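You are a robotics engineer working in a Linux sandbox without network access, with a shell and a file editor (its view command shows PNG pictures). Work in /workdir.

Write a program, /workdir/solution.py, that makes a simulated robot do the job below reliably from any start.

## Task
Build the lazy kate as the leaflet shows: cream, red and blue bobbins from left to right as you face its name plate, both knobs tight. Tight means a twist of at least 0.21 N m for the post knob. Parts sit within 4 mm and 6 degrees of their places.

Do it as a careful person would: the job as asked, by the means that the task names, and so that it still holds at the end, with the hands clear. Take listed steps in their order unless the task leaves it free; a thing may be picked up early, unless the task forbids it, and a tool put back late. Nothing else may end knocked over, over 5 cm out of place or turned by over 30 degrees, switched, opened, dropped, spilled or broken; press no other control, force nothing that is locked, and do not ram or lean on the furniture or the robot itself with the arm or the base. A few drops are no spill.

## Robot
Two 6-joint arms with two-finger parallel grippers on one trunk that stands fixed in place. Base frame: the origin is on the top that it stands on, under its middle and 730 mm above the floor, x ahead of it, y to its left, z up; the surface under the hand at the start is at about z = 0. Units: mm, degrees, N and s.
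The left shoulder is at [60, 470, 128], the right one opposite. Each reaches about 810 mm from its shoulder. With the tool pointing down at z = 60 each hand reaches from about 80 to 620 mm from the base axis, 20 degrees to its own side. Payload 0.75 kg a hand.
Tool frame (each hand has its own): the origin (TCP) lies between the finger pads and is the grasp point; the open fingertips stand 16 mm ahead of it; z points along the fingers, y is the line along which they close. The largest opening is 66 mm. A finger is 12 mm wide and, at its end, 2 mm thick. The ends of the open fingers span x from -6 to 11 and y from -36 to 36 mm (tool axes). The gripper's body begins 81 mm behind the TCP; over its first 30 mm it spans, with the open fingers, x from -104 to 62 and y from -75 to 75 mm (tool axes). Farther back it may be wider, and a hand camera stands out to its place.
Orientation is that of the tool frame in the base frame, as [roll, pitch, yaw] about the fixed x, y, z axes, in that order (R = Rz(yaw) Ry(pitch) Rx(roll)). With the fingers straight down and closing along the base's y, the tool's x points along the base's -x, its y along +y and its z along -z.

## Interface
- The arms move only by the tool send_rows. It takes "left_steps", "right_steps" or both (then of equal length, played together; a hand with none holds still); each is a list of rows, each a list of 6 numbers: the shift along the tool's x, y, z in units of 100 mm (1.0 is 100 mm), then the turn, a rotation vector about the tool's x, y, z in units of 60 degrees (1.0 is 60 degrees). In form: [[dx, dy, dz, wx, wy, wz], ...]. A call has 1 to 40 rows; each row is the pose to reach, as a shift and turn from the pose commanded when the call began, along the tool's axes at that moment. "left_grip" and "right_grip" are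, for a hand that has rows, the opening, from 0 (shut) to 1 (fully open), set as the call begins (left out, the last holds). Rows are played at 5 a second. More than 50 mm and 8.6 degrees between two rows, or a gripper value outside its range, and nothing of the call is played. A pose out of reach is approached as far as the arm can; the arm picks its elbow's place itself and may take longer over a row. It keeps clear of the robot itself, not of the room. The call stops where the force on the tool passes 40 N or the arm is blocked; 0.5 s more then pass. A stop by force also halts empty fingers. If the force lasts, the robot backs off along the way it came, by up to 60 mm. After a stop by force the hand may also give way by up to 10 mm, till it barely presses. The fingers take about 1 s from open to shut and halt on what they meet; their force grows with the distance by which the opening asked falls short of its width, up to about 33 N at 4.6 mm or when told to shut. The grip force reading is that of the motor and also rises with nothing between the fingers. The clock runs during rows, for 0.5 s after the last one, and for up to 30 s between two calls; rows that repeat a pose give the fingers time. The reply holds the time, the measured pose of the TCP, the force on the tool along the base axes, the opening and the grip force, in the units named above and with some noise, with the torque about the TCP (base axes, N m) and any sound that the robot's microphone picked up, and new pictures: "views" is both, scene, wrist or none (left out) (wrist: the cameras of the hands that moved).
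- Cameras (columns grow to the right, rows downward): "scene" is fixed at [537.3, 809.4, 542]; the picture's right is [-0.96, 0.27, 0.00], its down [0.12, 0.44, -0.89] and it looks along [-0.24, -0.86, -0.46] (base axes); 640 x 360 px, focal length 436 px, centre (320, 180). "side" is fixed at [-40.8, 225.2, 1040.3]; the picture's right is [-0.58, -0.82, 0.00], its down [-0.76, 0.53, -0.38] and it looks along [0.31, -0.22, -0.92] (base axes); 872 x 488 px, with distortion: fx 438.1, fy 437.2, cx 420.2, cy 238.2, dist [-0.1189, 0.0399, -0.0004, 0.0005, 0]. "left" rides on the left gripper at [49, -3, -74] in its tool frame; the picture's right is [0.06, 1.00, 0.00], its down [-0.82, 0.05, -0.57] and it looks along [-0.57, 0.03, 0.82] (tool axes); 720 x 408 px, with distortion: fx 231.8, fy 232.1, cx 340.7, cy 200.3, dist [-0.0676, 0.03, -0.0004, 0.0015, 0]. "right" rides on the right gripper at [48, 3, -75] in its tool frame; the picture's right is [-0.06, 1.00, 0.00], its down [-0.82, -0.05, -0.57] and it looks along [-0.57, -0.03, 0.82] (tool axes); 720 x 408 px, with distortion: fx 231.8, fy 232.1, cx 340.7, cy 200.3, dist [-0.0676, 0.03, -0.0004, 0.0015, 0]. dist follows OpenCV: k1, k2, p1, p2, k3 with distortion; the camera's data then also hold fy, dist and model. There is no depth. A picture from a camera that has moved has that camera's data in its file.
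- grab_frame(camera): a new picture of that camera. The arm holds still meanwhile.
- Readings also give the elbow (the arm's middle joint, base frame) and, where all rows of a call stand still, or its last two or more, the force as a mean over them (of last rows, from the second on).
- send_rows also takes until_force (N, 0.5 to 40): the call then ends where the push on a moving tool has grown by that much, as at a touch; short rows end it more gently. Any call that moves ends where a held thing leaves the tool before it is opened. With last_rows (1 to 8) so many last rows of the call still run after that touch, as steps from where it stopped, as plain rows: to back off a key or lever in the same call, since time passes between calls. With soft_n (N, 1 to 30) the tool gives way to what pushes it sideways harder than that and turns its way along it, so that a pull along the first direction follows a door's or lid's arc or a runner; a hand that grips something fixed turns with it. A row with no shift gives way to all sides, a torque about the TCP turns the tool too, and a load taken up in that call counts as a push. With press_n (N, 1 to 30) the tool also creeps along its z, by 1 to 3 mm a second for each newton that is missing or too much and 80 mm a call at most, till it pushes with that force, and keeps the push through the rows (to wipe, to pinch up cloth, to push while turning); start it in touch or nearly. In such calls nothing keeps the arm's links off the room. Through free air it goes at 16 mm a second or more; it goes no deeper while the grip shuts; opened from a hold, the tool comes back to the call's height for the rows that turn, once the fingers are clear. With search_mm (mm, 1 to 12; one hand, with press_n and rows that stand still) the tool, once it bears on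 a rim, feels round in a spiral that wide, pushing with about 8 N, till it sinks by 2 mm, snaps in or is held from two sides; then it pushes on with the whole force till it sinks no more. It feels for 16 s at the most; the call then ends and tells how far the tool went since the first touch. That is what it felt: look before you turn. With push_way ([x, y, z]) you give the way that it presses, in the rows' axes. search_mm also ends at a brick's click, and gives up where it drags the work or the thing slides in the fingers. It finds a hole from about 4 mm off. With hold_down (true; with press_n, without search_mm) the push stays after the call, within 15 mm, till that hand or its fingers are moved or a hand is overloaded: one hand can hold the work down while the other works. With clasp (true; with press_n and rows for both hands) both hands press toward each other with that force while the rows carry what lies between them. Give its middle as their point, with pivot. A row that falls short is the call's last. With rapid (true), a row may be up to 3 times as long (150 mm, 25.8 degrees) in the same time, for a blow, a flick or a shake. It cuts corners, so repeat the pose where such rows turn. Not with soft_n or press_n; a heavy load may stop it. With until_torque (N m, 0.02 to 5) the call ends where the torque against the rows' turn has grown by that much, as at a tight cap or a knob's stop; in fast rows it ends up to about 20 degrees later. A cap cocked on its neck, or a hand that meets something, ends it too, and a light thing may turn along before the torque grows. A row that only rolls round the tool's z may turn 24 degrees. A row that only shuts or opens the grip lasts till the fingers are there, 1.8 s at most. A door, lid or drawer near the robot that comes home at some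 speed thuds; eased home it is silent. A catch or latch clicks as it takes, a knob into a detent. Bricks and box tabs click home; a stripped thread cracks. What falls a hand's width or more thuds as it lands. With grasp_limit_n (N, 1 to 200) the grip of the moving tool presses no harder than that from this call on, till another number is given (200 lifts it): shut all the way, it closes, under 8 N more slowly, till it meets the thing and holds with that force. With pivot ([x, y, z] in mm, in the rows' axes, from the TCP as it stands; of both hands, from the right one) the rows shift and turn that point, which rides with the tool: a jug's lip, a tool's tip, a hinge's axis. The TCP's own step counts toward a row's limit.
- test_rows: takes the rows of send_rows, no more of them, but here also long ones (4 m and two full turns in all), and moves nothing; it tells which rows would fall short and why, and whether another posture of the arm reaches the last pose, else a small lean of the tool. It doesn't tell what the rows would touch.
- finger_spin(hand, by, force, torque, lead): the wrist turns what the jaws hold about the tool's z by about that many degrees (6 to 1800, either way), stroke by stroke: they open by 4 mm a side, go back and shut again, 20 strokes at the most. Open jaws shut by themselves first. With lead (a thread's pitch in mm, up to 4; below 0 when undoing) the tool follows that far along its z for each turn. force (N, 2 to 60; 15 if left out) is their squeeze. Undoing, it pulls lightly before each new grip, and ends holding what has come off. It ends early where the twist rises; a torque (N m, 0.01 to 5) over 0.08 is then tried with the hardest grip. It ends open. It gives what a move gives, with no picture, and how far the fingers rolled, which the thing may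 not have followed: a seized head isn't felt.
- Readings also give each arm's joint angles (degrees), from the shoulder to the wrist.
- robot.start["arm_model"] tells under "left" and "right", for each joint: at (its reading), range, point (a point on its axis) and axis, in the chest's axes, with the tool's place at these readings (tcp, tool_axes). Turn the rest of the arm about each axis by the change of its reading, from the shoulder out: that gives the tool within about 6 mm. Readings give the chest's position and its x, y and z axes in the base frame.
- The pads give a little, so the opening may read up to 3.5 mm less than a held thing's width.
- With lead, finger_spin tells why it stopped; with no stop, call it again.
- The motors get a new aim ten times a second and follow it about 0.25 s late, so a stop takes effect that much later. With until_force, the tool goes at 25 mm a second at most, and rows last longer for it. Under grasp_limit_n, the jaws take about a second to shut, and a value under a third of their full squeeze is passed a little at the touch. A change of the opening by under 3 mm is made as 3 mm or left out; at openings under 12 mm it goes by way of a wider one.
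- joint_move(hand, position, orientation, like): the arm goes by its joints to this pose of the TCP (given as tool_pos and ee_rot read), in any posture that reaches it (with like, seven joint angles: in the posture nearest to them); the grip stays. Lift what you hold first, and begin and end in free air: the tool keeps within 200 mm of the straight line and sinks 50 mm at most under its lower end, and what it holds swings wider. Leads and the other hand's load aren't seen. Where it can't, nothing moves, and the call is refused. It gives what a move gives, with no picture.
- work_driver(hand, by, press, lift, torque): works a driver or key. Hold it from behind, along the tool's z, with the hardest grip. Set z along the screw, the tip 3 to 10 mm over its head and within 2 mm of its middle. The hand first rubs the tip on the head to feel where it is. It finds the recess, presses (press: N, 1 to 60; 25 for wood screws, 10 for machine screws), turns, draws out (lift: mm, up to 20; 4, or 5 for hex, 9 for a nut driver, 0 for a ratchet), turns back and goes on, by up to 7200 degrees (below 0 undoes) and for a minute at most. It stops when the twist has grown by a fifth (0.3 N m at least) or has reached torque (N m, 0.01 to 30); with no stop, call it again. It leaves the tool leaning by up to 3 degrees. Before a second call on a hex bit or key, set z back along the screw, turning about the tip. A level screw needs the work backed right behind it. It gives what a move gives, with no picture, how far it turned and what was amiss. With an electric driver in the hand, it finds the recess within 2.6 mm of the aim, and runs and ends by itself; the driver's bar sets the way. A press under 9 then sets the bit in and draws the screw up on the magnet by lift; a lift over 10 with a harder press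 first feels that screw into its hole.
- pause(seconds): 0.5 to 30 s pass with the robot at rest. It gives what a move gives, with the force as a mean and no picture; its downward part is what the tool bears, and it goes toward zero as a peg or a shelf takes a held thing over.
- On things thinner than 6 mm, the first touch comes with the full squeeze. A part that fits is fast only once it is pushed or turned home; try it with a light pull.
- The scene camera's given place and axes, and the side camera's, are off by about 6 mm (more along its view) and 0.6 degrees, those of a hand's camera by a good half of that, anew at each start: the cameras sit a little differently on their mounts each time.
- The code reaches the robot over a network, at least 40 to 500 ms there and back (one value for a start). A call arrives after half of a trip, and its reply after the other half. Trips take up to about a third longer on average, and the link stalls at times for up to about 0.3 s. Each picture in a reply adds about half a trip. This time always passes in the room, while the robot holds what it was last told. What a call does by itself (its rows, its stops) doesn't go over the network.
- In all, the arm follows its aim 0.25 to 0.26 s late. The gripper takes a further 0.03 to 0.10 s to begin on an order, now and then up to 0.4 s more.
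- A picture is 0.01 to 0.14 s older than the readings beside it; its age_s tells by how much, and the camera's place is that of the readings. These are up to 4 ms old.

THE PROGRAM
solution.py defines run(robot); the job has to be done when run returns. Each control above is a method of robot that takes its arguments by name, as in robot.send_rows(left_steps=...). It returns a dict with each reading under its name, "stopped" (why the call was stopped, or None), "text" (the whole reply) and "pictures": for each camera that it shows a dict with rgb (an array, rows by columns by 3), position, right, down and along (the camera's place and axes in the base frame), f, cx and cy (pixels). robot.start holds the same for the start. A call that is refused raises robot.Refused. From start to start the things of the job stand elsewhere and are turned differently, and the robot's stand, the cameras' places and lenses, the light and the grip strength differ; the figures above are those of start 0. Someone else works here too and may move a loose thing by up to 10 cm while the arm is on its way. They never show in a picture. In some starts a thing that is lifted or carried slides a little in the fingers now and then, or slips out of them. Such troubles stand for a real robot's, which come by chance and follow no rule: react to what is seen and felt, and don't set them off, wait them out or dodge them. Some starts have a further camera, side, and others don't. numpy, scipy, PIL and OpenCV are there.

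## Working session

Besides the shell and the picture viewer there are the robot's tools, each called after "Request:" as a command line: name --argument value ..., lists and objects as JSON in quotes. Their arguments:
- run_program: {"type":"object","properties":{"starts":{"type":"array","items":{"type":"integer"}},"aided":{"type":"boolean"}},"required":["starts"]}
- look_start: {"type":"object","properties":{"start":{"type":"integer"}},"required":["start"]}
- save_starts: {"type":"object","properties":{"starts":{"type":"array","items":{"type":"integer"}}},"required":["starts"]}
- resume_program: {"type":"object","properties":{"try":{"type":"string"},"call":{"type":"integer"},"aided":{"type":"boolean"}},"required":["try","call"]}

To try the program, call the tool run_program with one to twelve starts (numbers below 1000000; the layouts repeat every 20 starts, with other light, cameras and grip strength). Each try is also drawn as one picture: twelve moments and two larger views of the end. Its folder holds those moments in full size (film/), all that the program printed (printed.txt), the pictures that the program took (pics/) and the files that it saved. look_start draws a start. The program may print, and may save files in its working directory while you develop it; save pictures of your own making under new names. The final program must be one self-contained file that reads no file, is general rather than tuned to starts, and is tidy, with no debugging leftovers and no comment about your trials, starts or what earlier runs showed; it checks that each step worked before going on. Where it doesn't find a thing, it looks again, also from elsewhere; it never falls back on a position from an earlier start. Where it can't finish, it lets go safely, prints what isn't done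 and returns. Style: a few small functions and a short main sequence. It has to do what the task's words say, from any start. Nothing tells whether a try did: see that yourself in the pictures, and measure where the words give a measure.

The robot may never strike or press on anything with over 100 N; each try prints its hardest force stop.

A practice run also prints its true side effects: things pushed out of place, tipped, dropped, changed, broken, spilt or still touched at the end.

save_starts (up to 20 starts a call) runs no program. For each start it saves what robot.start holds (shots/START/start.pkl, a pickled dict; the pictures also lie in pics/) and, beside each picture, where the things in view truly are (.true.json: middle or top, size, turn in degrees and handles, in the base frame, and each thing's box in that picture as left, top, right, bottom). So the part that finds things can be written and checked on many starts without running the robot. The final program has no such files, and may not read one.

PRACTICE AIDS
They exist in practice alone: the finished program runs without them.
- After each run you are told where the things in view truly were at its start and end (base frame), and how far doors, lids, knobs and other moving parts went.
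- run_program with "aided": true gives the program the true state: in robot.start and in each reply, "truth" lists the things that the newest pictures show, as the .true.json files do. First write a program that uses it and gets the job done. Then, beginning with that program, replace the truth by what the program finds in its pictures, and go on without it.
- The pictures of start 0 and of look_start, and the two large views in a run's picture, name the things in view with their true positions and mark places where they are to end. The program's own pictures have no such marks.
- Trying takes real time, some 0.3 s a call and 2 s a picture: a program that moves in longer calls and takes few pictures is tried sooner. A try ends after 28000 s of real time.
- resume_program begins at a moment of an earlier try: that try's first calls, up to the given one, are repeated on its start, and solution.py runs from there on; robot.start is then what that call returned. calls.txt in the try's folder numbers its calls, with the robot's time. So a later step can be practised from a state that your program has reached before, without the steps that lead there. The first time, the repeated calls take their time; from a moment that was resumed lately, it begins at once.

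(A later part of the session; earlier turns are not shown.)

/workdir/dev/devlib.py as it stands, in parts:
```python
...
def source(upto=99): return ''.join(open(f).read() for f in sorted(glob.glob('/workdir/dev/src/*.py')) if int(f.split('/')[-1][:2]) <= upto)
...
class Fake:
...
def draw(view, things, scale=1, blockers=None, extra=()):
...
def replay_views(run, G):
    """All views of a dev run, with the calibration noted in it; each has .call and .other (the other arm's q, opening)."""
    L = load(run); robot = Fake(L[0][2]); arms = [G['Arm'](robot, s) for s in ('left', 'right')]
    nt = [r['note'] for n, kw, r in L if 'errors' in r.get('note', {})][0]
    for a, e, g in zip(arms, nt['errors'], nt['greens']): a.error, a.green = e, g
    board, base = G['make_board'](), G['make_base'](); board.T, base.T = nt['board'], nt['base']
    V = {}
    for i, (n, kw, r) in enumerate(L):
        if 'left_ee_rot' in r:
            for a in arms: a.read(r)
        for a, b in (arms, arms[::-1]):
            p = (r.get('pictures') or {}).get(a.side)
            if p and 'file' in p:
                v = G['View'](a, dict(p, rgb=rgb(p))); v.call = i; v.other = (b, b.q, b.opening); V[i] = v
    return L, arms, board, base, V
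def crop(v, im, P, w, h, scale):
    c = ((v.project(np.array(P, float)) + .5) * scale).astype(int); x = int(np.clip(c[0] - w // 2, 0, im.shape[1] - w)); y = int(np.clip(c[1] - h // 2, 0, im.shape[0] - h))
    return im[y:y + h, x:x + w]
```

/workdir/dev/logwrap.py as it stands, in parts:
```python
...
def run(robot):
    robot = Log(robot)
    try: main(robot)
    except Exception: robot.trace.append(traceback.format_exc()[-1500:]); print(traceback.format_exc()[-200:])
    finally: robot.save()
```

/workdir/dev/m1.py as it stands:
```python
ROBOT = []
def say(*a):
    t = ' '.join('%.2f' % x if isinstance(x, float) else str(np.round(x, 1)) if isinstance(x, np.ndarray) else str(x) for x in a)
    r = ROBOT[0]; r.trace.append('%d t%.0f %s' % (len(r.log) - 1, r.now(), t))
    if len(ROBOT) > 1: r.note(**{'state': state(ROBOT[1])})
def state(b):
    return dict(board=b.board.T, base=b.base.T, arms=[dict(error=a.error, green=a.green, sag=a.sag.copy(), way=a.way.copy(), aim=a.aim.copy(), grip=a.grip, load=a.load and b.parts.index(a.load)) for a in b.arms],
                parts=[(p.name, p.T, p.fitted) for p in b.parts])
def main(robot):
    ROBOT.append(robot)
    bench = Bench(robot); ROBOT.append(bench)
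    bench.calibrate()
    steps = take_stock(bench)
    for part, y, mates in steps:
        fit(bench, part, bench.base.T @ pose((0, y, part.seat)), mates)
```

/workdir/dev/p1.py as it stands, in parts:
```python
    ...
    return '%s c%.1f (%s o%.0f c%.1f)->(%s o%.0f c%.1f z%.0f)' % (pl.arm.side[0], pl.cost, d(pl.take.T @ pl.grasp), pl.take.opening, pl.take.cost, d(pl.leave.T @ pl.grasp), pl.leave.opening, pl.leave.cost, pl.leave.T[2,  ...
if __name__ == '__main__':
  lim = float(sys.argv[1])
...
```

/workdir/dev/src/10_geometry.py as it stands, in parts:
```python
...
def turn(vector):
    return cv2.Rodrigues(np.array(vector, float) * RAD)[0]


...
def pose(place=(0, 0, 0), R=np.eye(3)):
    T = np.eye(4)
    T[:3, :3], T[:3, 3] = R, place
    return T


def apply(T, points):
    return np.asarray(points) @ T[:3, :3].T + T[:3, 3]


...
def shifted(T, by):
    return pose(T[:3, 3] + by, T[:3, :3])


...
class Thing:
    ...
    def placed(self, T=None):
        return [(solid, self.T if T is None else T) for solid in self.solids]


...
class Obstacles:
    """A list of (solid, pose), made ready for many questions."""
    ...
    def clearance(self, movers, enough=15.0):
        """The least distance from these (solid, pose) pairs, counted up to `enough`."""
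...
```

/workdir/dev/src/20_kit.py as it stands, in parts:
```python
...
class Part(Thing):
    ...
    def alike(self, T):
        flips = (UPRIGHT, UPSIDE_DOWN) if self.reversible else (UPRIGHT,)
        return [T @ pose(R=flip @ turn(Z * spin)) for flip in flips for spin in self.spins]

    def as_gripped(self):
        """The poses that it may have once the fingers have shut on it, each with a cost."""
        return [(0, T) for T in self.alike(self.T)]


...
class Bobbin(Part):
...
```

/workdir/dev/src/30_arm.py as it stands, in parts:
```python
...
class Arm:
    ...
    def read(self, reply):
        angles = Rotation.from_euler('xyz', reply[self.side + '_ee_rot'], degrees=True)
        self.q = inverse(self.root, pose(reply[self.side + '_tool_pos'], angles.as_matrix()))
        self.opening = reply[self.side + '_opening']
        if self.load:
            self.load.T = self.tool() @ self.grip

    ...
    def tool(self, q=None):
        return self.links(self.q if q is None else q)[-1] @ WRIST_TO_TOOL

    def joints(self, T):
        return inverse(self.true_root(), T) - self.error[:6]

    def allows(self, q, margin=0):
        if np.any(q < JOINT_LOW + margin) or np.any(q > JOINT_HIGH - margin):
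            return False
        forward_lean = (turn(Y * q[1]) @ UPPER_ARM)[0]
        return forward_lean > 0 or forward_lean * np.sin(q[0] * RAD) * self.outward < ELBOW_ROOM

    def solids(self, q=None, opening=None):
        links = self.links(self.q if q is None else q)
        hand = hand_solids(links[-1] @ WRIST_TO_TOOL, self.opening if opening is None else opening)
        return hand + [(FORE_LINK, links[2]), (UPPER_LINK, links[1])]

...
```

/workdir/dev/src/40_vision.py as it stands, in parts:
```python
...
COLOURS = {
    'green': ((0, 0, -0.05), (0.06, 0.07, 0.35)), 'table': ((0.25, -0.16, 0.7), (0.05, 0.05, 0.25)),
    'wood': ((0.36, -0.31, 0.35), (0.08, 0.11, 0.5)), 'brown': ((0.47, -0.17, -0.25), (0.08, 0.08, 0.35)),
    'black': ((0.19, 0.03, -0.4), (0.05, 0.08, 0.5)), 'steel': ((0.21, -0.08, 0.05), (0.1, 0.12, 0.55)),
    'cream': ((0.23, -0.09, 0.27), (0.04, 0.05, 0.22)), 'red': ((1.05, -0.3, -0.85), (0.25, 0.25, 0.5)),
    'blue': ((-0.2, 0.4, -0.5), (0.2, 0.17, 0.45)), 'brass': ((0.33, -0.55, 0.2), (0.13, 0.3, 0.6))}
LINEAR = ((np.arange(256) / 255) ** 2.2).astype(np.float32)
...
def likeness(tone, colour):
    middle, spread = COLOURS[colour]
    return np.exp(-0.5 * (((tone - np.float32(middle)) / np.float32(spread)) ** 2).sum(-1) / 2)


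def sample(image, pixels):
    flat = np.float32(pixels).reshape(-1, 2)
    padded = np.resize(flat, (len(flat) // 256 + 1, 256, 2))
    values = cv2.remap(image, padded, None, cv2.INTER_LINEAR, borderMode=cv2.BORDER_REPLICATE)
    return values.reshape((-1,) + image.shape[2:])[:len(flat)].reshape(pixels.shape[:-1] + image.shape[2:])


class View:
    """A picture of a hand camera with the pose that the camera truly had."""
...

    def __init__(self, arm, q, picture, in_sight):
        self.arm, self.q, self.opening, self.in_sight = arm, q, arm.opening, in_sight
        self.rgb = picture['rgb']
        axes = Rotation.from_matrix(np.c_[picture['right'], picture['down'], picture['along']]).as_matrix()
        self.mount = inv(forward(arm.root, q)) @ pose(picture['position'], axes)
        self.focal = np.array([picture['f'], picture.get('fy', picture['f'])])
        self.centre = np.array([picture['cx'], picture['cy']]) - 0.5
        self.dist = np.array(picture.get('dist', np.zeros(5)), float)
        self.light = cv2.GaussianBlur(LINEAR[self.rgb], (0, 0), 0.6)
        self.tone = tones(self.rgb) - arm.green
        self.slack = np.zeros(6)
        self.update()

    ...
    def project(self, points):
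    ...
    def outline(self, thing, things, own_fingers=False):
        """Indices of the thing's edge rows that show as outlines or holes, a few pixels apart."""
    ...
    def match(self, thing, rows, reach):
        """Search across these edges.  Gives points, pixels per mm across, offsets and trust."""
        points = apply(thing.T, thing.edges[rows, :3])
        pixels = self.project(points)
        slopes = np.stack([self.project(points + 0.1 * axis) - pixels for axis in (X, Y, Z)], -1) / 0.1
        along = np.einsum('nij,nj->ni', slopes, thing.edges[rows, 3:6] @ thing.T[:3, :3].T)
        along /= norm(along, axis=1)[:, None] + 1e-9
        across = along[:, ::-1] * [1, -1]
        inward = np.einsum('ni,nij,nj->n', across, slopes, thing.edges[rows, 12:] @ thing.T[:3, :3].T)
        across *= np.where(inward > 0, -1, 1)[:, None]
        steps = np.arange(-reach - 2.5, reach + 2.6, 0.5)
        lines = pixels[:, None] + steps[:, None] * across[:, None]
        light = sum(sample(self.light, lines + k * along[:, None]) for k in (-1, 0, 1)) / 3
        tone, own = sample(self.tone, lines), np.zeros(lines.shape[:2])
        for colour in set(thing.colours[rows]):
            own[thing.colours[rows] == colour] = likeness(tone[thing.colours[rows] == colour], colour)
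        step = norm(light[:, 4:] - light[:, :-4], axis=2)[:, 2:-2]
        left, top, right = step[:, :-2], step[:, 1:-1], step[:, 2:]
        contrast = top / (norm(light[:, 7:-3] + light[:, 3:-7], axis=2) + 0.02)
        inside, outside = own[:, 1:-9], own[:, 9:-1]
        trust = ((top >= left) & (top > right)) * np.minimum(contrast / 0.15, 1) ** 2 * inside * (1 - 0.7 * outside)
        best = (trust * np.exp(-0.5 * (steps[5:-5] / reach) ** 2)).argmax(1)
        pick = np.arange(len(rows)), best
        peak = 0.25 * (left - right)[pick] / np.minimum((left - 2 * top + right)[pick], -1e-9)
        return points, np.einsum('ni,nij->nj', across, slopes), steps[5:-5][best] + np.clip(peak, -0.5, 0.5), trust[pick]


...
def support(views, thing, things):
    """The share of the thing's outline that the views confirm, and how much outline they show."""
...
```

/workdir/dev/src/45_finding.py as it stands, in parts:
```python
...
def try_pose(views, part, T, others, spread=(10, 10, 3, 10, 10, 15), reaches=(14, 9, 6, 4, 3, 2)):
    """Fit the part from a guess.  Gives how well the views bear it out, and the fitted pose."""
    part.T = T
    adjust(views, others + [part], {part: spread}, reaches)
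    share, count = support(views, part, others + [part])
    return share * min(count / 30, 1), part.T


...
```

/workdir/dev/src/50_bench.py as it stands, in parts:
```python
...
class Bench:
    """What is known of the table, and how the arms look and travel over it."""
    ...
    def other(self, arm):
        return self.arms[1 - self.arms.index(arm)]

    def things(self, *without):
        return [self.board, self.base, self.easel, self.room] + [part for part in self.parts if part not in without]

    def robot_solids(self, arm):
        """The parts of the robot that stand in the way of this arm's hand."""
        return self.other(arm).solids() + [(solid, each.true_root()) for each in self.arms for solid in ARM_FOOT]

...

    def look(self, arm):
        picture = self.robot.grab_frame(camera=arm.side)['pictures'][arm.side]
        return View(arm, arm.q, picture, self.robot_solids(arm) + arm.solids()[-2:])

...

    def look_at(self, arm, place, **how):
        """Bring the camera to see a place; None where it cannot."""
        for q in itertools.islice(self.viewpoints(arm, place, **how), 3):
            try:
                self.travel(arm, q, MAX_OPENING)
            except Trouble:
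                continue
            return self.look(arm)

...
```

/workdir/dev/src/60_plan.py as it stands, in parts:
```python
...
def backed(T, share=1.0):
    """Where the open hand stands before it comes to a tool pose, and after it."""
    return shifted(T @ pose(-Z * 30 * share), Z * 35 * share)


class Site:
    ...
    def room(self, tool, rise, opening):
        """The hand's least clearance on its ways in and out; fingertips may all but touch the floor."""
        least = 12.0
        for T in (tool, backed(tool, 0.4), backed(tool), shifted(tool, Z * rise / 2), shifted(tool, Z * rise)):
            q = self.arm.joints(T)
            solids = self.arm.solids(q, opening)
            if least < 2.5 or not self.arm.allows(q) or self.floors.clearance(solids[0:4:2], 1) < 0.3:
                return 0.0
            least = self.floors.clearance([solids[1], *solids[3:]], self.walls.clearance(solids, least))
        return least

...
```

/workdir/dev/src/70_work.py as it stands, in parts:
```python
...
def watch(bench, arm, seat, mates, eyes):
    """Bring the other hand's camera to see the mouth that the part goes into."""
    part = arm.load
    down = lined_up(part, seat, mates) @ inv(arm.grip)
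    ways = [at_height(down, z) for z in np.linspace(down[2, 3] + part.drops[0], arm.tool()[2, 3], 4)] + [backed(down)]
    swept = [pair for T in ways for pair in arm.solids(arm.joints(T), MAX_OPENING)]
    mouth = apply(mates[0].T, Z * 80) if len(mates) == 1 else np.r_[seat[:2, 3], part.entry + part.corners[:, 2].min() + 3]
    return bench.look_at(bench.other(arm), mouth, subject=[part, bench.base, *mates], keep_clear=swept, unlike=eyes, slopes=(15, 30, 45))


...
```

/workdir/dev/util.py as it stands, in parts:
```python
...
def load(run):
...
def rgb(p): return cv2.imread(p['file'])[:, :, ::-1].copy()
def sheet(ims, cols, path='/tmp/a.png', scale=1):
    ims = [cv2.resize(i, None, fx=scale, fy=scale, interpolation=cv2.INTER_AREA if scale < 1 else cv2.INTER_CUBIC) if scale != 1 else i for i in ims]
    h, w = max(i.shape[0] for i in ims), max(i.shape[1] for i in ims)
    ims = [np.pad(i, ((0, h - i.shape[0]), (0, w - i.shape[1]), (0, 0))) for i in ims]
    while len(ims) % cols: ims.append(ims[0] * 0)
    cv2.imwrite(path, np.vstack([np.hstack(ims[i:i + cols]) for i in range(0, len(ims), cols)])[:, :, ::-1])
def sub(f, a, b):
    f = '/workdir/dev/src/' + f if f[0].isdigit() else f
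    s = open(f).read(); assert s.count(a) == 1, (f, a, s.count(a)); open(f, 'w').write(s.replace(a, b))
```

```bash
cd /workdir/dev; cat > rp.py <<'E'
from devlib import *
exec(source(99))
def say(*a): print(*[round(x, 2) if isinstance(x, float) else x for x in a])
def make_part(n):
    return Bobbin(n.split()[0]) if 'bobbin' in n else dict(rod=Rod, whorl=Whorl, post=Post, rail=Rail, knob=Knob)[n]()
class Replay:
    def __init__(s, run):
        s.L = load(run); s.run = run
    def state(s, call, after=False):
        idx = range(call, len(s.L)) if after else range(call, -1, -1)
        return next(s.L[i][2]['note']['state'] for i in idx if 'state' in s.L[i][2].get('note', {}))
    def reading(s, call): return next(s.L[i][2] for i in range(call, -1, -1) if 'left_ee_rot' in s.L[i][2])
    def bench(s, call, after=False):
        b = Bench(Fake(s.L[0][2])); st = s.state(call, after)
        b.board.T = b.easel.T = st['board']; b.base.T = st['base']
        for n, T, f in st['parts']:
            p = make_part(n); p.T, p.fitted = T, f; b.parts.append(p)
        for a, d in zip(b.arms, st['arms']):
            a.error, a.green, a.sag, a.way, a.aim, a.grip = d['error'], d['green'], d['sag'], d['way'], d['aim'], d['grip']
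            a.load = b.parts[d['load']] if d['load'] is not None else None
            a.read(s.reading(call))
        return b
    def view(s, b, call):
        side, p = list(s.L[call][2]['pictures'].items())[0]
        for a in b.arms: a.read(s.reading(call))
        a = b.arms[side == 'right']
        return View(a, a.q, dict(p, rgb=rgb(p)), b.robot_solids(a) + a.solids()[-2:])
    def pics(s, lo=0, hi=9999): return [i for i, e in enumerate(s.L) if e[0] == 'grab_frame' and lo <= i <= hi]
    def survey(s, b): return [s.view(b, i) for i in s.pics()[:16]]
def shot(R, call, name=None, after=True, scale=2, size=(460, 400), plain=False):
    try: b = R.bench(call, after)
    except StopIteration: b = R.bench(call)
    v = R.view(b, call); loads = [a.load for a in b.arms if a.load]
    im = cv2.resize(v.rgb, None, fx=scale, fy=scale, interpolation=cv2.INTER_CUBIC) if plain else draw(v, [b.base] + b.parts, scale, b.things())
    at = loads[0].T[:3, 3] if loads else v.tool[:3, 3] + v.tool[:3, 2] * 40
    if name is not None: at = np.array(name, float)
    im = crop(v, im, at, *size, scale).copy(); cv2.putText(im, '%s %d' % (R.run[:11], call), (4, 16), 0, 0.5, (255, 255, 0), 1)
    return im
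if __name__ == '__main__':
    R = Replay(sys.argv[1]); plain = 'p' in sys.argv[2:]; full = 'f' in sys.argv[2:]; calls = []
    for a in sys.argv[2:]:
        if '-' in a: calls += R.pics(*map(int, a.split('-')))
        elif a.isdigit(): calls.append(int(a))
    sheet([shot(R, c, plain=plain, **(dict(scale=1, size=(720, 408)) if full else {})) for c in calls], min(2 if full else 3, len(calls)))
E
export OMP_NUM_THREADS=1; python3 rp.py 008_start22 44-60 118; python3 - <<'E'
from rp import *
R = Replay('008_start30'); b = R.bench(132)
for p in b.parts: print(p.name, p.T[:3,3], p.T[:3,2])
print(b.board.T[:3,3], b.base.T[:3,3])
E
```

```text
post [220.3  251.06  90.43] [-0. -0.  1.]
post [ 225.52 -209.33   90.34] [0. 0. 1.]
rod [301.12  94.14  90.91] [-0.02  0.01  1.  ]
rod [303.34  21.28  92.06] [-0. -0.  1.]
rod [304.36 -50.35  94.07] [-0. -0.  1.]
blue bobbin [466.53 348.22  56.66] [-0.01 -0.    1.  ]
red bobbin [380.79 260.14  54.61] [-0.02 -0.01  1.  ]
cream bobbin [284.48 316.62  54.62] [-0.01  0.    1.  ]
rail [427.74  23.52  21.96] [0.05 0.   1.  ]
whorl [ 271.89 -347.97   13.5 ] [ 0.03 -0.    1.  ]
whorl [488.19 -38.5   13.26] [-0.01  0.    1.  ]
whorl [ 459.06 -239.41   13.54] [0.01 0.   1.  ]
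knob [ 187.9  -277.7    17.52] [0.01 0.03 1.  ]
knob [197.84 402.61  18.39] [0.05 0.07 1.  ]
[332.96  22.11   0.  ] [302.97  21.96  -0.  ]
```

View /tmp/a.png

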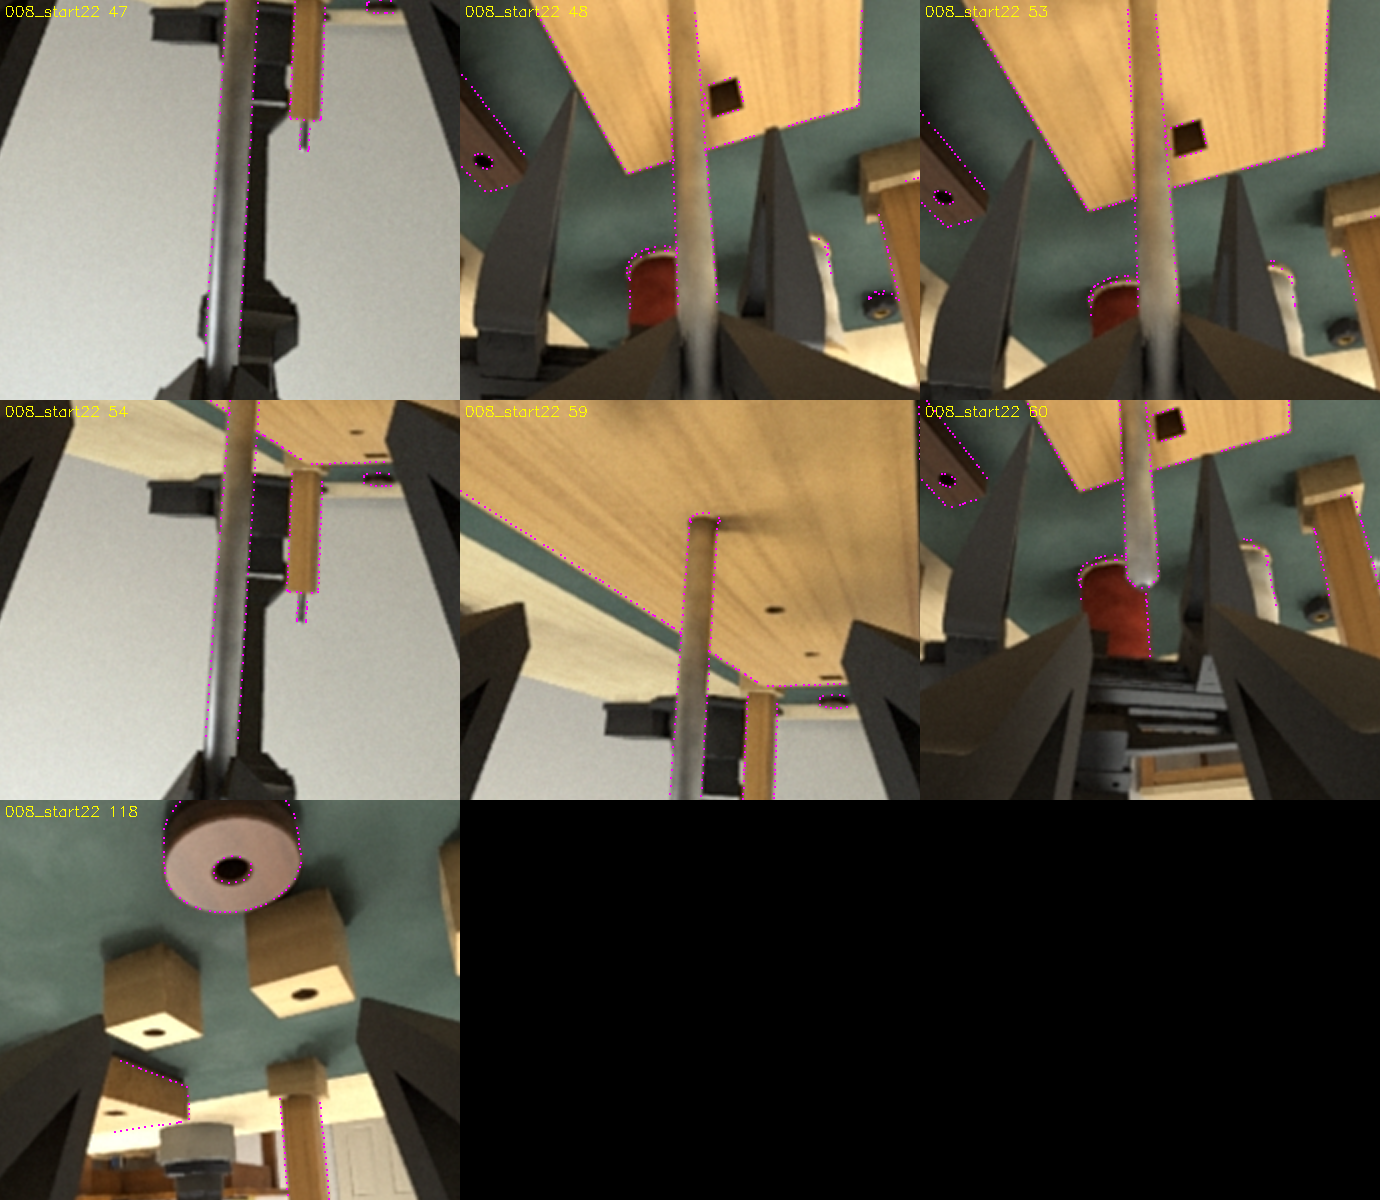

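```bash
cd /workdir/dev; cat >> rp.py <<'E'
def why(b, arm, part, T, G, opening):
    """Names the closest obstacle for each key pose."""
    out = []
    named = [(t.name + str(i), pair) for t in b.things(part) for i, pair in enumerate(t.placed())] + [('robot', p) for p in b.robot_solids(arm)]
    tool = T @ G
    for P in (tool, backed(tool), shifted(tool, Z * 45)):
        q = arm.joints(P); S = arm.solids(q, opening)
        d = sorted((Obstacles([pair]).clearance([s], 15), n, k) for n, pair in named for k, s in enumerate(S))[:3]
        out.append(('' if arm.allows(q) else 'LIMIT %s ' % q.round()) + ' '.join('%s/%d:%.1f' % (n, k, c) for c, n, k in d if c < 15))
    return ' | '.join(out)
E
export OMP_NUM_THREADS=1; python3 - <<'E'
from rp import *
R = Replay('008_start30'); b = R.bench(132); p = b.parts[10]; arm = b.arms[1]
print(p.T)
for G, c in p.grasps[2:]:
    for h in (-15, 0, 15):
        T = pose(p.T[:3, 3], turn(Z * h))
        print(round(np.degrees(np.arccos(-G[2, 2]))), h, why(b, arm, p, T, G, 53.5))
R = Replay('008_start22'); b = R.bench(118); v = R.view(b, 118); p = b.parts[9]
for P in ((10, 0, 5), (-10, 0, 5), (0, 12, 5)): print(sample(v.tone, v.project(apply(p.T, np.array([P], float)))))
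E
```

```text
[[  0.98   0.19  -0.01 488.19]
 [ -0.19   0.98   0.   -38.5 ]
 [  0.01  -0.     1.    13.26]
 [  0.     0.     0.     1.  ]]
15 -15 easel0/5:-13.3 easel0/3:-4.3 board0/0:-0.1 | easel0/2:13.9 | easel0/2:3.6 easel0/3:5.4 easel0/5:13.8
15 0 easel0/5:-10.9 board0/0:-0.1 board0/2:-0.1 |  | easel0/2:13.9 easel0/0:14.7
15 15 easel0/5:-13.3 easel0/1:-3.2 board0/0:-0.1 | easel0/0:14.9 | easel0/0:4.5 easel0/1:6.2 easel0/5:13.9
30 -15 board0/0:-0.1 board0/2:-0.1 board1/0:0.4 |  | easel0/2:8.6
30 0 board0/0:-0.1 board0/2:-0.1 board1/0:0.4 |  | 
30 15 board0/0:-0.1 board0/2:-0.1 board1/0:0.4 |  | easel0/0:9.2
40 -15 rod0/8:-0.3 board0/0:0.3 board0/2:0.3 |  | easel0/2:8.4
40 0 rod0/8:-2.8 board0/0:0.3 board0/2:0.3 |  | 
40 15 board0/0:0.3 board0/2:0.3 board1/0:0.8 |  | easel0/0:9.0
48 -15 rod0/8:-17.5 rail0/1:-2.8 rod0/7:-1.9 | rod0/7:13.0 | rod0/8:7.3 easel0/2:9.1
48 0 rod0/8:-20.0 rod0/7:-7.9 rail0/3:-1.4 | rod0/7:4.7 | rod0/8:11.2 rod0/7:12.1
48 15 rod0/7:-7.9 rail0/3:-2.7 board0/0:0.4 | rod0/7:2.5 | easel0/0:9.7 rod0/7:9.9
[[ 0.42 -0.11 -0.02]]
[[ 0.38 -0.05  0.02]]
[[ 0.45 -0.13  0.04]]
```

```bash
cd /workdir/dev; export OMP_NUM_THREADS=1; python3 - <<'E'
from rp import *
R = Replay('008_start22'); b = R.bench(118); v = R.view(b, 118); p = b.parts[9]
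rows = v.outline(p, b.things()); P, S, off, tr = v.match(p, rows, 2)
print(np.c_[v.project(P), off, tr][::4].round(2).T)
print(support([v], p, b.things()))
print(try_pose([v], p, p.T, b.things(p), (3,3,1,3,3,3), (12,8,5,3,2)))
for i in R.pics()[:16]:
    w = R.view(b, i); print(i, support([w], p, b.things()), end=' ')
E
```

```text
[[535.36 520.13 531.85 512.73 505.6 ]
 [139.2  142.21 139.59 144.77 148.28]
 [  0.64  -1.17   0.01  -1.18  -1.35]
 [  0.     0.04   0.01   0.04   0.14]]
(0.10881757333358272, 19)
(0.084368308118612, array([[   0.84,   -0.54,   -0.02,  264.32],
       [   0.54,    0.84,   -0.01, -373.01],
       [   0.02,    0.  ,    1.  ,   13.47],
       [   0.  ,    0.  ,    0.  ,    1.  ]]))
4 (0.0, 0) 6 (0.0, 0) 8 (0.0, 0) 10 (0.0, 0) 12 (0.0, 0) 14 (0.8504620334949259, 20) 16 (0.0, 0) 18 (0.7267235101727796, 10) 21 (0.8088808628715232, 37) 23 (0.8306900621527655, 37) 25 (0.7440112400812968, 34) 27 (0.0, 0) 29 (0.0, 0) 31 (0.0, 0) 33 (0.0, 0) 35 (0.5496829533107352, 34) 
```

```bash
cd /workdir/dev; export OMP_NUM_THREADS=1; python3 - <<'E'
from rp import *
R = Replay('008_start22'); b = R.bench(118); v = R.view(b, 118); p = min(b.parts, key=lambda p: norm(p.T[:2,3]-(443,-263)))
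rows = v.outline(p, b.things()); P, S, off, tr = v.match(p, rows, 2)
print(np.c_[v.project(P), off, tr][::4].round(2).T)
print(support([v], p, b.things()))
print(sample(v.tone, v.project(apply(p.T, np.array([(10, 0, 5), (-10, 0, 5), (0, 12, 5)], float)))))
E
```

```text
[[335.31 348.29 361.07 366.76 371.61 320.18 315.88 314.39 314.16 314.37 382.52 382.54 382.16 381.41 350.48 346.65 375.26 324.07 330.26 342.31 355.23]
 [ 46.16  43.52  45.09  47.14  50.14  56.35  63.06  67.72  74.53  81.96  80.31  84.61  86.71  88.79  94.43  94.73  98.14 103.55 106.69 109.25 108.25]
 [ -1.5   -1.5   -1.5   -1.5   -1.5   -0.26   1.61   0.46   0.34   0.31  -1.27  -0.38  -0.04   0.23  -1.8   -1.8    0.43   0.13   0.3    0.44   0.63]
 [  0.     0.     0.     0.     0.     0.02   0.     0.01   0.23   0.1    0.21   0.21   0.2    0.2    0.04   0.03   0.21   0.03   0.03   0.04   0.08]]
(0.2034316618035797, 83)
[[ 0.3   0.01  0.41]
 [ 0.37 -0.03  0.3 ]
 [ 0.34 -0.02  0.29]]
```

```bash
cd /workdir/dev; python3 - <<'E'
from util import sub
sub('40_vision.py', """'brass': ((0.33, -0.55, 0.2), (0.13, 0.3, 0.6))}""", """'brass': ((0.33, -0.55, 0.2), (0.13, 0.3, 0.6)),
    'shining brown': ((0.36, -0.04, 0.25), (0.04, 0.045, 0.25))}""")
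sub('40_vision.py', """    middle, spread = COLOURS[colour]
    return np.exp(-0.5 * (((tone - np.float32(middle)) / np.float32(spread)) ** 2).sum(-1) / 2)""",
"""    shades = [np.float32(COLOURS[name]) for name in (colour, 'shining ' + colour) if name in COLOURS]
    return np.max([np.exp(-0.25 * (((tone - middle) / spread) ** 2).sum(-1)) for middle, spread in shades], axis=0)""")
sub('40_vision.py', """    def __init__(self, arm, q, picture, in_sight):
        self.arm, self.q, self.opening, self.in_sight = arm, q, arm.opening, in_sight
""", """    def __init__(self, arm, q, picture, in_sight, lenience=0.0):
        \"\"\"in_sight: the robot's own solids; lenience: how far an edge counts where its colour is wrong.\"\"\"
        self.arm, self.q, self.opening, self.in_sight, self.lenience = arm, q, arm.opening, in_sight, lenience
""")
sub('40_vision.py', "inside, outside = own[:, 1:-9], own[:, 9:-1]", "inside, outside = np.maximum(own[:, 1:-9], self.lenience), own[:, 9:-1]")
sub('50_bench.py', """    def look(self, arm):""", """    def look(self, arm, lenience=0.25):""")
sub('50_bench.py', "self.robot_solids(arm) + arm.solids()[-2:])", "self.robot_solids(arm) + arm.solids()[-2:], lenience)")
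sub('50_bench.py', """    def look_at(self, arm, place, **how):""", """    def look_at(self, arm, place, lenience=0.0, **how):""")
sub('50_bench.py', "return self.look(arm)", "return self.look(arm, lenience)")
sub('70_work.py', "bench.look_at(bench.other(arm), mouth, subject", "bench.look_at(bench.other(arm), mouth, 0.25, subject")
sub('60_plan.py', "self.floors.clearance(solids[0:4:2], 1) < 0.3", "self.floors.clearance(solids[0:4:2], 1) < -0.8")
sub('20_kit.py', "return [(0, T) for T in self.alike(self.T)]", "return [(up, shifted(T, Z * up)) for T in self.alike(self.T) for up in (0, 1.5)]")
sub('rp.py', "b.robot_solids(a) + a.solids()[-2:])", "b.robot_solids(a) + a.solids()[-2:], 0.25 * (call > s.pics()[15]))")
E
export OMP_NUM_THREADS=1; python3 build.py m1.py; (python3 t8.py 007_start21 007_start24 007_start25 > /tmp/o1 & python3 t8.py 007_start26 007_start32 007_start33 > /tmp/o2; wait; cat /tmp/o1 /tmp/o2 | sed 's/post.*rail/rail/')
```

```text
start21 22s rail 0.88/0.33 e0 t1/0 | whor 0.92/0.00 e1 t1/0 | whor 0.87/0.40 e1 t1/0 | whor 0.87/0.39 e1 t1/0 | knob 0.66/0.29 e2 t98/90 | knob 0.62/0.28 e1 t1/0
start24 21s rail 0.80/0.33 e1 t0/0 | whor 0.99/0.00 e1 t0/0 | whor 0.92/0.00 e1 t3/0 | whor 0.82/0.25 e1 t0/0 | knob 0.72/0.26 e1 t1/0 | knob 0.65/0.27 e1 t87/90
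start25 19s rail 0.94/0.00 e0 t3/0 | whor 0.94/0.00 e1 t2/0 | whor 0.95/0.00 e1 t2/0 | whor 0.95/0.00 e1 t2/0 | knob 0.83/0.18 e1 t2/0 | knob 0.75/0.20 e1 t1/0
start26 24s rail 0.89/0.42 e1 t39/38 | whor 0.82/0.24 e1 t1/0 | whor 0.86/0.22 e1 t1/0 | whor 0.81/0.22 e0 t27/27 | knob 0.64/0.15 e1 t1/0 | knob 0.61/0.15 e1 t5/0
start32 21s rail 0.93/0.00 e0 t1/0 | whor 0.87/0.21 e1 t1/0 | whor 0.82/0.21 e1 t1/0 | whor 0.81/0.25 e1 t29/28 | knob 0.72/0.32 e1 t1/0 | knob!! 0.30/0.20 e18 t38/40
start33 19s rail 0.95/0.00 e1 t2/2 | whor 0.92/0.00 e1 t1/0 | whor 0.93/0.00 e1 t2/0 | whor 0.86/0.37 e1 t2/0 | knob 0.72/0.12 e1 t3/0 | knob 0.56/0.17 e1 t176/180
```

Request:
run_program --starts '[22,30]'

```text
start 22: the program ran to its end; ended at 1142 s after 483 calls; force stops 0; side effects: none; picture: runs/009_start22/film.png
truly, at the start (base frame, mm): steel rod middle [395.0, -205.0, 86.0], turned -90.0 degrees; brake whorl middle [440.0, -261.0, 14.0], turned 174.0 degrees; cream yarn bobbin middle [290.0, 315.0, 55.0], turned -90.0 degrees; steel rod middle [395.0, -265.0, 86.0], turned -90.0 degrees; brake whorl middle [422.0, -389.0, 14.0], turned 65.0 degrees; red yarn bobbin middle [385.0, 298.0, 55.0], turned 46.0 degrees; steel rod middle [395.0, -325.0, 86.0], turned -90.0 degrees; brake whorl middle [263.0, -372.0, 14.0], turned 65.0 degrees; blue yarn bobbin middle [440.0, 405.0, 55.0], turned 83.0 degrees; post middle [225.0, 250.0, 91.0], turned -90.0 degrees; post middle [225.0, -210.0, 91.0], turned -90.0 degrees; top rail middle [430.0, 20.0, 22.0], turned -90.0 degrees; post knob middle [223.0, 398.0, 18.0], turned -114.0 degrees; post knob middle [332.0, -332.0, 18.0], turned 165.0 degrees; lazy kate base middle [305.0, 20.0, 26.0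], turned -90.0 degrees; lazy kate kit board middle [335.0, 20.0, 19.0], turned -90.0 degrees
truly, at the end (base frame, mm): steel rod middle [306.0, 92.0, 93.0], turned -45.0 degrees; brake whorl middle [306.0, 92.0, 47.0], turned 38.0 degrees; cream yarn bobbin middle [306.0, 92.0, 98.0], turned -100.0 degrees; steel rod middle [306.0, 20.0, 93.0], turned -45.0 degrees; brake whorl middle [306.0, -52.0, 47.0], turned 58.0 degrees; red yarn bobbin middle [306.0, 20.0, 98.0], turned 3.0 degrees; steel rod middle [305.0, -52.0, 93.0], turned -44.0 degrees; brake whorl middle [306.0, 20.0, 47.0], turned -30.0 degrees; blue yarn bobbin middle [306.0, -52.0, 98.0], turned 57.0 degrees; post middle [306.0, 152.0, 100.0], turned -90.0 degrees; post middle [305.0, -112.0, 100.0], turned -90.0 degrees; top rail middle [305.0, 21.0, 159.0], turned -91.0 degrees; post knob middle [306.0, 152.0, 176.0], turned -130.0 degrees; post knob middle [305.0, -112.0, 180.0], turned 20.0 degrees

start 30: the program ran to its end; ended at 316 s after 169 calls; force stops 0; side effects: kate whorl0 is still touched; picture: runs/009_start30/film.png
truly, at the start (base frame, mm): steel rod middle [395.0, -205.0, 86.0], turned -90.0 degrees; brake whorl middle [489.0, -43.0, 14.0], turned -37.0 degrees; cream yarn bobbin middle [290.0, 315.0, 55.0], turned -90.0 degrees; steel rod middle [395.0, -265.0, 86.0], turned -90.0 degrees; brake whorl middle [458.0, -243.0, 14.0], turned -105.0 degrees; red yarn bobbin middle [385.0, 257.0, 55.0], turned 144.0 degrees; steel rod middle [395.0, -325.0, 86.0], turned -90.0 degrees; brake whorl middle [270.0, -349.0, 14.0], turned -136.0 degrees; blue yarn bobbin middle [472.0, 344.0, 55.0], turned -116.0 degrees; post middle [225.0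, 250.0, 91.0], turned -90.0 degrees; post middle [225.0, -210.0, 91.0], turned -90.0 degrees; top rail middle [430.0, 20.0, 22.0], turned -90.0 degrees; post knob middle [205.0, 402.0, 18.0], turned 85.0 degrees; post knob middle [187.0, -278.0, 18.0], turned -54.0 degrees; lazy kate base middle [305.0, 20.0, 26.0], turned -90.0 degrees; lazy kate kit board middle [335.0, 20.0, 19.0], turned -90.0 degrees
truly, at the end (base frame, mm): steel rod middle [305.0, 92.0, 93.0], turned -49.0 degrees; brake whorl middle [491.0, -43.0, 52.0], turned -32.0 degrees; cream yarn bobbin middle [290.0, 315.0, 55.0], turned -90.0 degrees; steel rod middle [305.0, 20.0, 93.0], turned -59.0 degrees; brake whorl middle [458.0, -243.0, 14.0], turned -105.0 degrees; red yarn bobbin middle [385.0, 257.0, 55.0], turned 144.0 degrees; steel rod middle [304.0, -52.0, 93.0], turned -44.0 degrees; brake whorl middle [270.0, -349.0, 14.0], turned -136.0 degrees; blue yarn bobbin middle [472.0, 344.0, 55.0], turned -116.0 degrees; post middle [225.0, 250.0, 91.0], turned -90.0 degrees; post middle [225.0, -210.0, 91.0], turned -90.0 degrees; top rail middle [430.0, 20.0, 22.0], turned -90.0 degrees; post knob middle [205.0, 402.0, 18.0], turned 85.0 degrees; post knob middle [187.0, -278.0, 18.0], turned -54.0 degrees; lazy kate leaflet middle [621.0, 20.0, 213.0], turned -90.0 degrees; lazy kate kit board middle [335.0, 20.0, 19.0], turned -90.0 degrees
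t):
                ~~~~~~~~~~^^^^^^^^^^^^^^^^^^^
  File "solution.py", line 884, in route
    raise Trouble('no free way for the %s arm' % arm.side)
<run_path>.Trouble: no free way for the right arm
```

```bash
cd /workdir; tail -n +24 runs/009_start22/trace.txt | cut -c1-260 | grep -v '^left_\|^right_\|^time'; tail -n +25 runs/009_start30/trace.txt | cut -c1-200| head -30; ls runs/009_start22; cat runs/009_start22/printed.txt
```

```text
111 t230 grip [-0.1  0.6  0.1 -0.   0.2  0.1] 6.40
117 t244 measure 0.77 [ 1.3  1.4  0.8  1.9 -0.7  0. ] [431.  76.  92.]
123 t250 measure 0.75 [-0.5 -1.  -0.5 -0.1  0.  -0. ] [431.  76.  92.]
126 t252 measure 0.76 [ 0.1 -0.6  0.8  0.1 -0.1 -0. ] [431.  76.  92.]
129 t254 measure 0.74 [ 0.   0.5 -1.2 -0.1  0.  -0. ] [431.  76.  92.]
133 t260 enter [ 0.2  0.9  3.3  0.2 -0.3  0.5]
134 t262 bottom [ 0.4  0.7  3.2  0.2 -0.2  0.2]
138 t267 seated 0.78 [ 0.2  0.1 -0.1  0.3 -0.2  0. ]
141 t279 PLAN whorl True right 2.83 [ 443.3 -262.9   13.3]
143 t286 confirm whorl 0.57 83 [-0.2 -0.1  0.4  0.   0.7  0.2]
148 t295 grip [-1.4 -0.  -1.6 -0.2  0.2 -0.3] 34.60
156 t316 measure 0.65 [ 1.4  0.3 -0.1 -0.4  1.5 -0. ] [384. 231. 260.]
161 t321 measure 0.65 [ 0.2 -0.5  0.7  0.4 -0.4 -0.1] [384. 231. 260.]
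167 t326 measure 0.65 [ 0.   0.2 -0.2  0.2 -0.1 -0.1] [384. 231. 260.]
168 t329 enter [ 1.2  0.9  0.6 -0.1  0.   0.1]
169 t334 bottom [ 0.8 -1.1  1.3 -0.1  0.2 -0.3]
173 t338 seated 0.77 [-0.2 -1.1  0.6  0.1  0.3  0. ]
176 t351 PLAN whorl True right 2.49 [ 265.  -372.8   13.2]
178 t357 confirm whorl 0.74 83 [ 0.3  0.1  0.2  0.5  1.  -0.1]
181 t364 grip [-0.2  0.4 -1.7 -0.2  0.2  0.2] 34.60
187 t382 measure 0.75 [-0.  -0.2  0.6  0.2  2.3 -0.1] [428. 146. 216.]
193 t388 measure 0.68 [ 0.2  0.   1.1  0.1  0.3 -0. ] [428. 146. 216.]
199 t393 measure 0.63 [-0.2  0.1 -0.3  0.1  0.2  0. ] [428. 146. 216.]
200 t396 enter [-1.7 -0.9  0.5 -0.   0.3 -0.3]
201 t401 bottom [-0.8 -1.6  3.   0.   0.2 -0.4]
205 t405 seated 0.74 [-0.3 -0.3  0.4 -0.1 -0.1 -0. ]
208 t418 PLAN whorl True right 1.88 [ 424.9 -391.4   13.2]
210 t424 confirm whorl 0.79 86 [-0.1  0.1  0.5  0.3 -0.  -0.1]
214 t432 grip [ 0.1 -0.4 -1.4 -0.4  0.1  0.1] 34.60
220 t445 measure 0.73 [ 1.   0.7 -1.1  0.2  0.9 -0.1] [259.  98. 260.]
226 t451 measure 0.72 [ 0.4 -0.   0.6  0.3 -0.   0. ] [259.  98. 260.]
227 t455 enter [ 1.  -0.1  1.9  0.1 -0.3 -0.1]
228 t459 bottom [ 1.3  1.1  2.7  0.2 -0.  -0.3]
232 t464 seated 0.81 [ 0.2 -0.3  0.9 -0.  -0.2  0. ]
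235 t474 PLAN cream bobbin True left 0.63 [296.9 314.1  54.7]
237 t478 confirm cream bobbin 0.74 188 [-0.1  0.2  0.5 -0.8  0.3  2.1]
241 t486 grip [-0.9 -0.3  0.1  0.1 -0.1 -0.3] 53.10
247 t498 measure 0.49 [-1.   1.1  0.  -0.6 -0.6  0.2] [261. -62. 259.]
252 t503 measure 0.54 [ 0.5  0.1 -0.2  0.1  0.1  0.1] [261. -62. 259.]
253 t506 enter [-0.2 -0.4 -0.   0.1  0.1  0.1]
254 t510 bottom [ 1.2 -0.5  2.8 -0.  -0.2  0.2]
258 t515 seated 0.67 [ 0.5 -0.8  0.6 -0.7 -0.4 -0. ]
260 t524 PLAN red bobbin True left 0.75 [392.1 296.7  55. ]
263 t528 confirm red bobbin 0.80 204 [ 0.1  0.2  0.  -0.5 -0.2 -1.8]
268 t538 grip [-1.3  0.4 -1.   0.3  0.2 -0. ] 52.50
275 t552 measure 0.57 [-0.   0.1  0.4 -0.3  0.3 -0.7] [ 207. -157.  289.]
279 t556 measure 0.57 [-0.4  0.4  0.6  0.  -0.  -0.6] [ 207. -157.  289.]
280 t559 enter [ 0.6  0.1  1.1 -0.3 -0.2  0.2]
281 t564 bottom [ 0.6  1.4  5.5 -0.8 -0.5  0.4]
285 t569 seated 0.62 [ 0.7  0.6  0.6 -0.3 -0.3 -0. ]
288 t579 PLAN blue bobbin True left 1.50 [448.3 403.9  55.4]
290 t583 confirm blue bobbin 0.64 195 [-0.6 -0.7 -0.2 -1.5  1.4  2.6]
294 t591 grip [ 0.1 -0.6  0.1  0.1 -0.2 -0.4] 53.80
300 t606 measure 0.52 [ 0.5 -0.4  0.  -1.1 -0.9 -0.1] [ 409. -151.  205.]
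305 t611 measure 0.49 [-0.7  0.5  0.1  0.1 -0.1 -0. ] [ 409. -151.  205.]
306 t614 enter [-1.1  0.3 -1.  -0.1  0.2  0. ]
307 t618 bottom [ 0.5  1.3  4.2 -0.2  0.   0.3]
312 t630 measure 0.58 [ 0.7 -0.6  0.8 -2.  -0.7  0.3] [ 260. -249.  291.]
318 t636 measure 0.57 [-0.3  0.4 -0.8  0.  -0.1  0.2] [ 260. -249.  291.]
323 t640 measure 0.58 [-0.1  0.4  0.3  0.1  0.   0.1] [ 260. -249.  291.]
324 t643 enter [-0.2 -0.7 -2.9  0.1  0.2  0.1]
325 t647 bottom [ 0.5  1.1  1.6 -0.2  0.2  0.4]
329 t652 seated 0.73 [ 0.2 -0.2  0.3 -0.  -0.2 -0. ]
332 t663 PLAN post True left 0.60 [230.9 249.8  90.5]
335 t670 confirm post 0.73 107 [ 0.2 -0.8 -0.3 -1.  -0.2  0.5]
338 t677 grip [ 0.2  0.1  0.7 -0.   0.1  0.3] 21.10
344 t688 measure 0.43 [ 0.5  0.1  1.3  0.8 -0.6 -0.1] [170.   4. 166.]
350 t694 measure 0.44 [-0.4  0.6  0.3 -0.1  0.2  0. ] [170.   4. 166.]
356 t699 measure 0.45 [ 0.1  0.1 -0.7 -0.1 -0.  -0. ] [170.   4. 166.]
357 t703 enter [ 1.1 -1.1  2.6 -0.3 -0.1 -0.2]
358 t705 bottom [ 1.2 -1.1  2.7 -0.2  0.  -0.2]
362 t709 seated 0.64 [-0.1 -0.3 -0.5 -0.4  0.1  0.4]
365 t721 PLAN post True right 0.57 [ 228.  -210.4   90.4]
368 t727 confirm post 0.77 107 [ 0.1 -0.6 -0.2 -0.9 -0.1 -0.3]
372 t735 grip [-0.3  0.2 -0.1 -0.  -0.   0.1] 21.10
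378 t746 measure 0.53 [ 1.3  1.2 -0.8  1.3 -0.  -0.9] [162.  26. 163.]
384 t752 measure 0.54 [-0.4 -0.1 -0.6  0.3  0.1  0.1] [162.  26. 163.]
388 t755 measure 0.53 [-0.1  0.1  0.1  0.1  0.1  0.3] [162.  26. 163.]
389 t758 enter [ 0.2  0.1  2.2  0.1 -0.2 -0.2]
390 t760 bottom [-0.3  0.3  2.   0.1 -0.3  0.1]
394 t765 seated 0.75 [ 0.2 -0.4 -0.6 -0.1  0.   0. ]
397 t776 PLAN rail True right 0.57 [435.1  18.5  22. ]
399 t781 confirm rail 0.97 178 [-0.1 -0.2 -0.3  0.1  0.5  0. ]
403 t789 grip [-1.8  0.9 -3.7 -0.2  0.1  0. ] 25.60
410 t803 measure 0.83 [ 1.4  0.1 -0.8 -0.1 -0.2 -0.7] [219. 162. 346.]
416 t809 measure 0.85 [-0.2  0.1  0.6  0.1 -0.2  0.1] [219. 162. 346.]
422 t814 measure 0.84 [-0.2 -0.2  0.  -0.   0.1 -0.1] [219. 162. 346.]
423 t818 enter [ 0.4  0.4  0.2  0.2  0.1 -0.2]
424 t820 bottom [0.2 0.6 1.9 0.4 0.1 0. ]
428 t824 seated 0.86 [ 0.4  0.4 -0.7 -0.  -0.1  0.1]
430 t832 PLAN knob True left 0.34 [230.1 396.4  18.6]
432 t835 confirm knob 0.60 65 [-0.1  0.8  0.1  0.2  0.5  0.2]
435 t842 grip [ 0.4  0.4 -0.5  0.2  0.1  0.4] 25.60
441 t854 measure 0.47 [ 0.   1.4 -0.8  1.5  0.5  0. ] [257. -49. 293.]
445 t858 measure 0.47 [ 0.8 -0.7 -0.1 -0.3 -0.3 -0. ] [257. -49. 293.]
446 t861 knob on 185.11 [-51.8   8.3  85.6   1.5  87.3   4.1]
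448 t927 spin time: 926.6
lef 180.31
450 t986 spin time: 985.5
455 t991 seated 0.60 [ 1.  -0.3  1.3 -0.  -0.3 -0. ]
457 t999 PLAN knob True right 0.04 [ 334.7 -333.2   17.3]
459 t1002 confirm knob 0.79 64 [ 0.1 -0.7 -0.1 -0.7  1.5 -0.1]
462 t1008 grip [-0.8  1.   0.5  0.  -0.1  0. ] 26.90
468 t1020 measure 0.44 [ 0.5 -1.1  1.  -0.9  0.6 -0. ] [253.  80. 293.]
471 t1023 measure 0.61 [ 0.1  0.2 -0.3  0.3 -0.1  0. ] [253.  80. 293.]
472 t1026 knob on 183.85 [56.5 14.5 78.1 -2.4 86.5 -2.3]
474 t1090 spin time: 1089.8
476 t1128 spin time: 1128.5
481 t1133 seated 0.72 [ 0.4 -0.8  4.3 -0.5  0.1  0. ]
130 t249 measure 0.83 [-0.3 -1.5 -0.4 -1.4  0.5  0.1] [429.  79.  94.]
135 t257 enter [-0.9  6.4  8.   1.2  0.   0.1]
141 t270 measure 0.70 [-1.8  0.2  0.1  0.2  1.4 -0. ] [185.  70. 220.]
147 t275 measure 0.66 [-0.3 -0.3  0.8 -0.7  2.3  0. ] [185.  70. 220.]
153 t280 measure 0.64 [-0.1  0.1 -0.5  0.3  0.1 -0. ] [185.  70. 220.]
154 t284 enter [-0.3  0.4  1.8  0.4 -0.3  0.2]
155 t285 bottom [ 0.3  1.3  2.   0.4 -0.1 -0. ]
159 t291 seated 0.76 [ 0.3 -0.2 -0.9  0.3 -0.1  0. ]
162 t301 PLAN whorl True right 3.85 [488.4 -38.5  13.2]
164 t306 confirm whorl 0.77 56 [-0.5 -0.5  0.  -0.3 -1.2 -0.2]
168 t313 grip [-0.1 -0.2 -0.2  0.3 -0.1 -0.1] 33.10
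Traceback (most recent call last):
  File "solution.py", line 1329, in run
    try: main(robot)
         ~~~~^^^^^^^
  File "solution.py", line 1346, in main
    fit(bench, part, bench.base.T @ pose((0, y, part.seat)), mates)
    ~~~^^^^^^^^^^^^^^^^^^^^^^^^^^^^^^^^^^^^^^^^^^^^^^^^^^^^^^^^^^^^
  File "solution.py", line 1284, in fit
    insert(bench, plan.arm, seat, mates, plan.leave)
    ~~~~~~^^^^^^^^^^^^^^^^^^^^^^^^^^^^^^^^^^^^^^^^^^
  File "solution.py", line 1226, in insert
    bench.travel(arm, arm.joints(at_height(stance.T, part.entry + HOVER) @ inv(arm.grip)))
    ~~~~~~~~~~~~^^^^^^^^^^^^^^^^^^^^^^^^^^^^^^^^^^^^^^^^^^^^^^^^^^^^^^^^^^^^^^^^^^^^^^^^^^
  File "solution.py", line 888, in travel
    for stop in self.route(arm, goal, widest):
                ~~~~~~~~~~^^^^^^^^^^^^^^^^^^^
  File "solution.py", line 884, in route
    raise Trouble('no free way for the %s arm' % arm.side)
<run_path>.Trouble: no free way for the right arm
calls.txt
film
film.png
log.pkl
pics
printed.txt
solution.py
trace.txt
```

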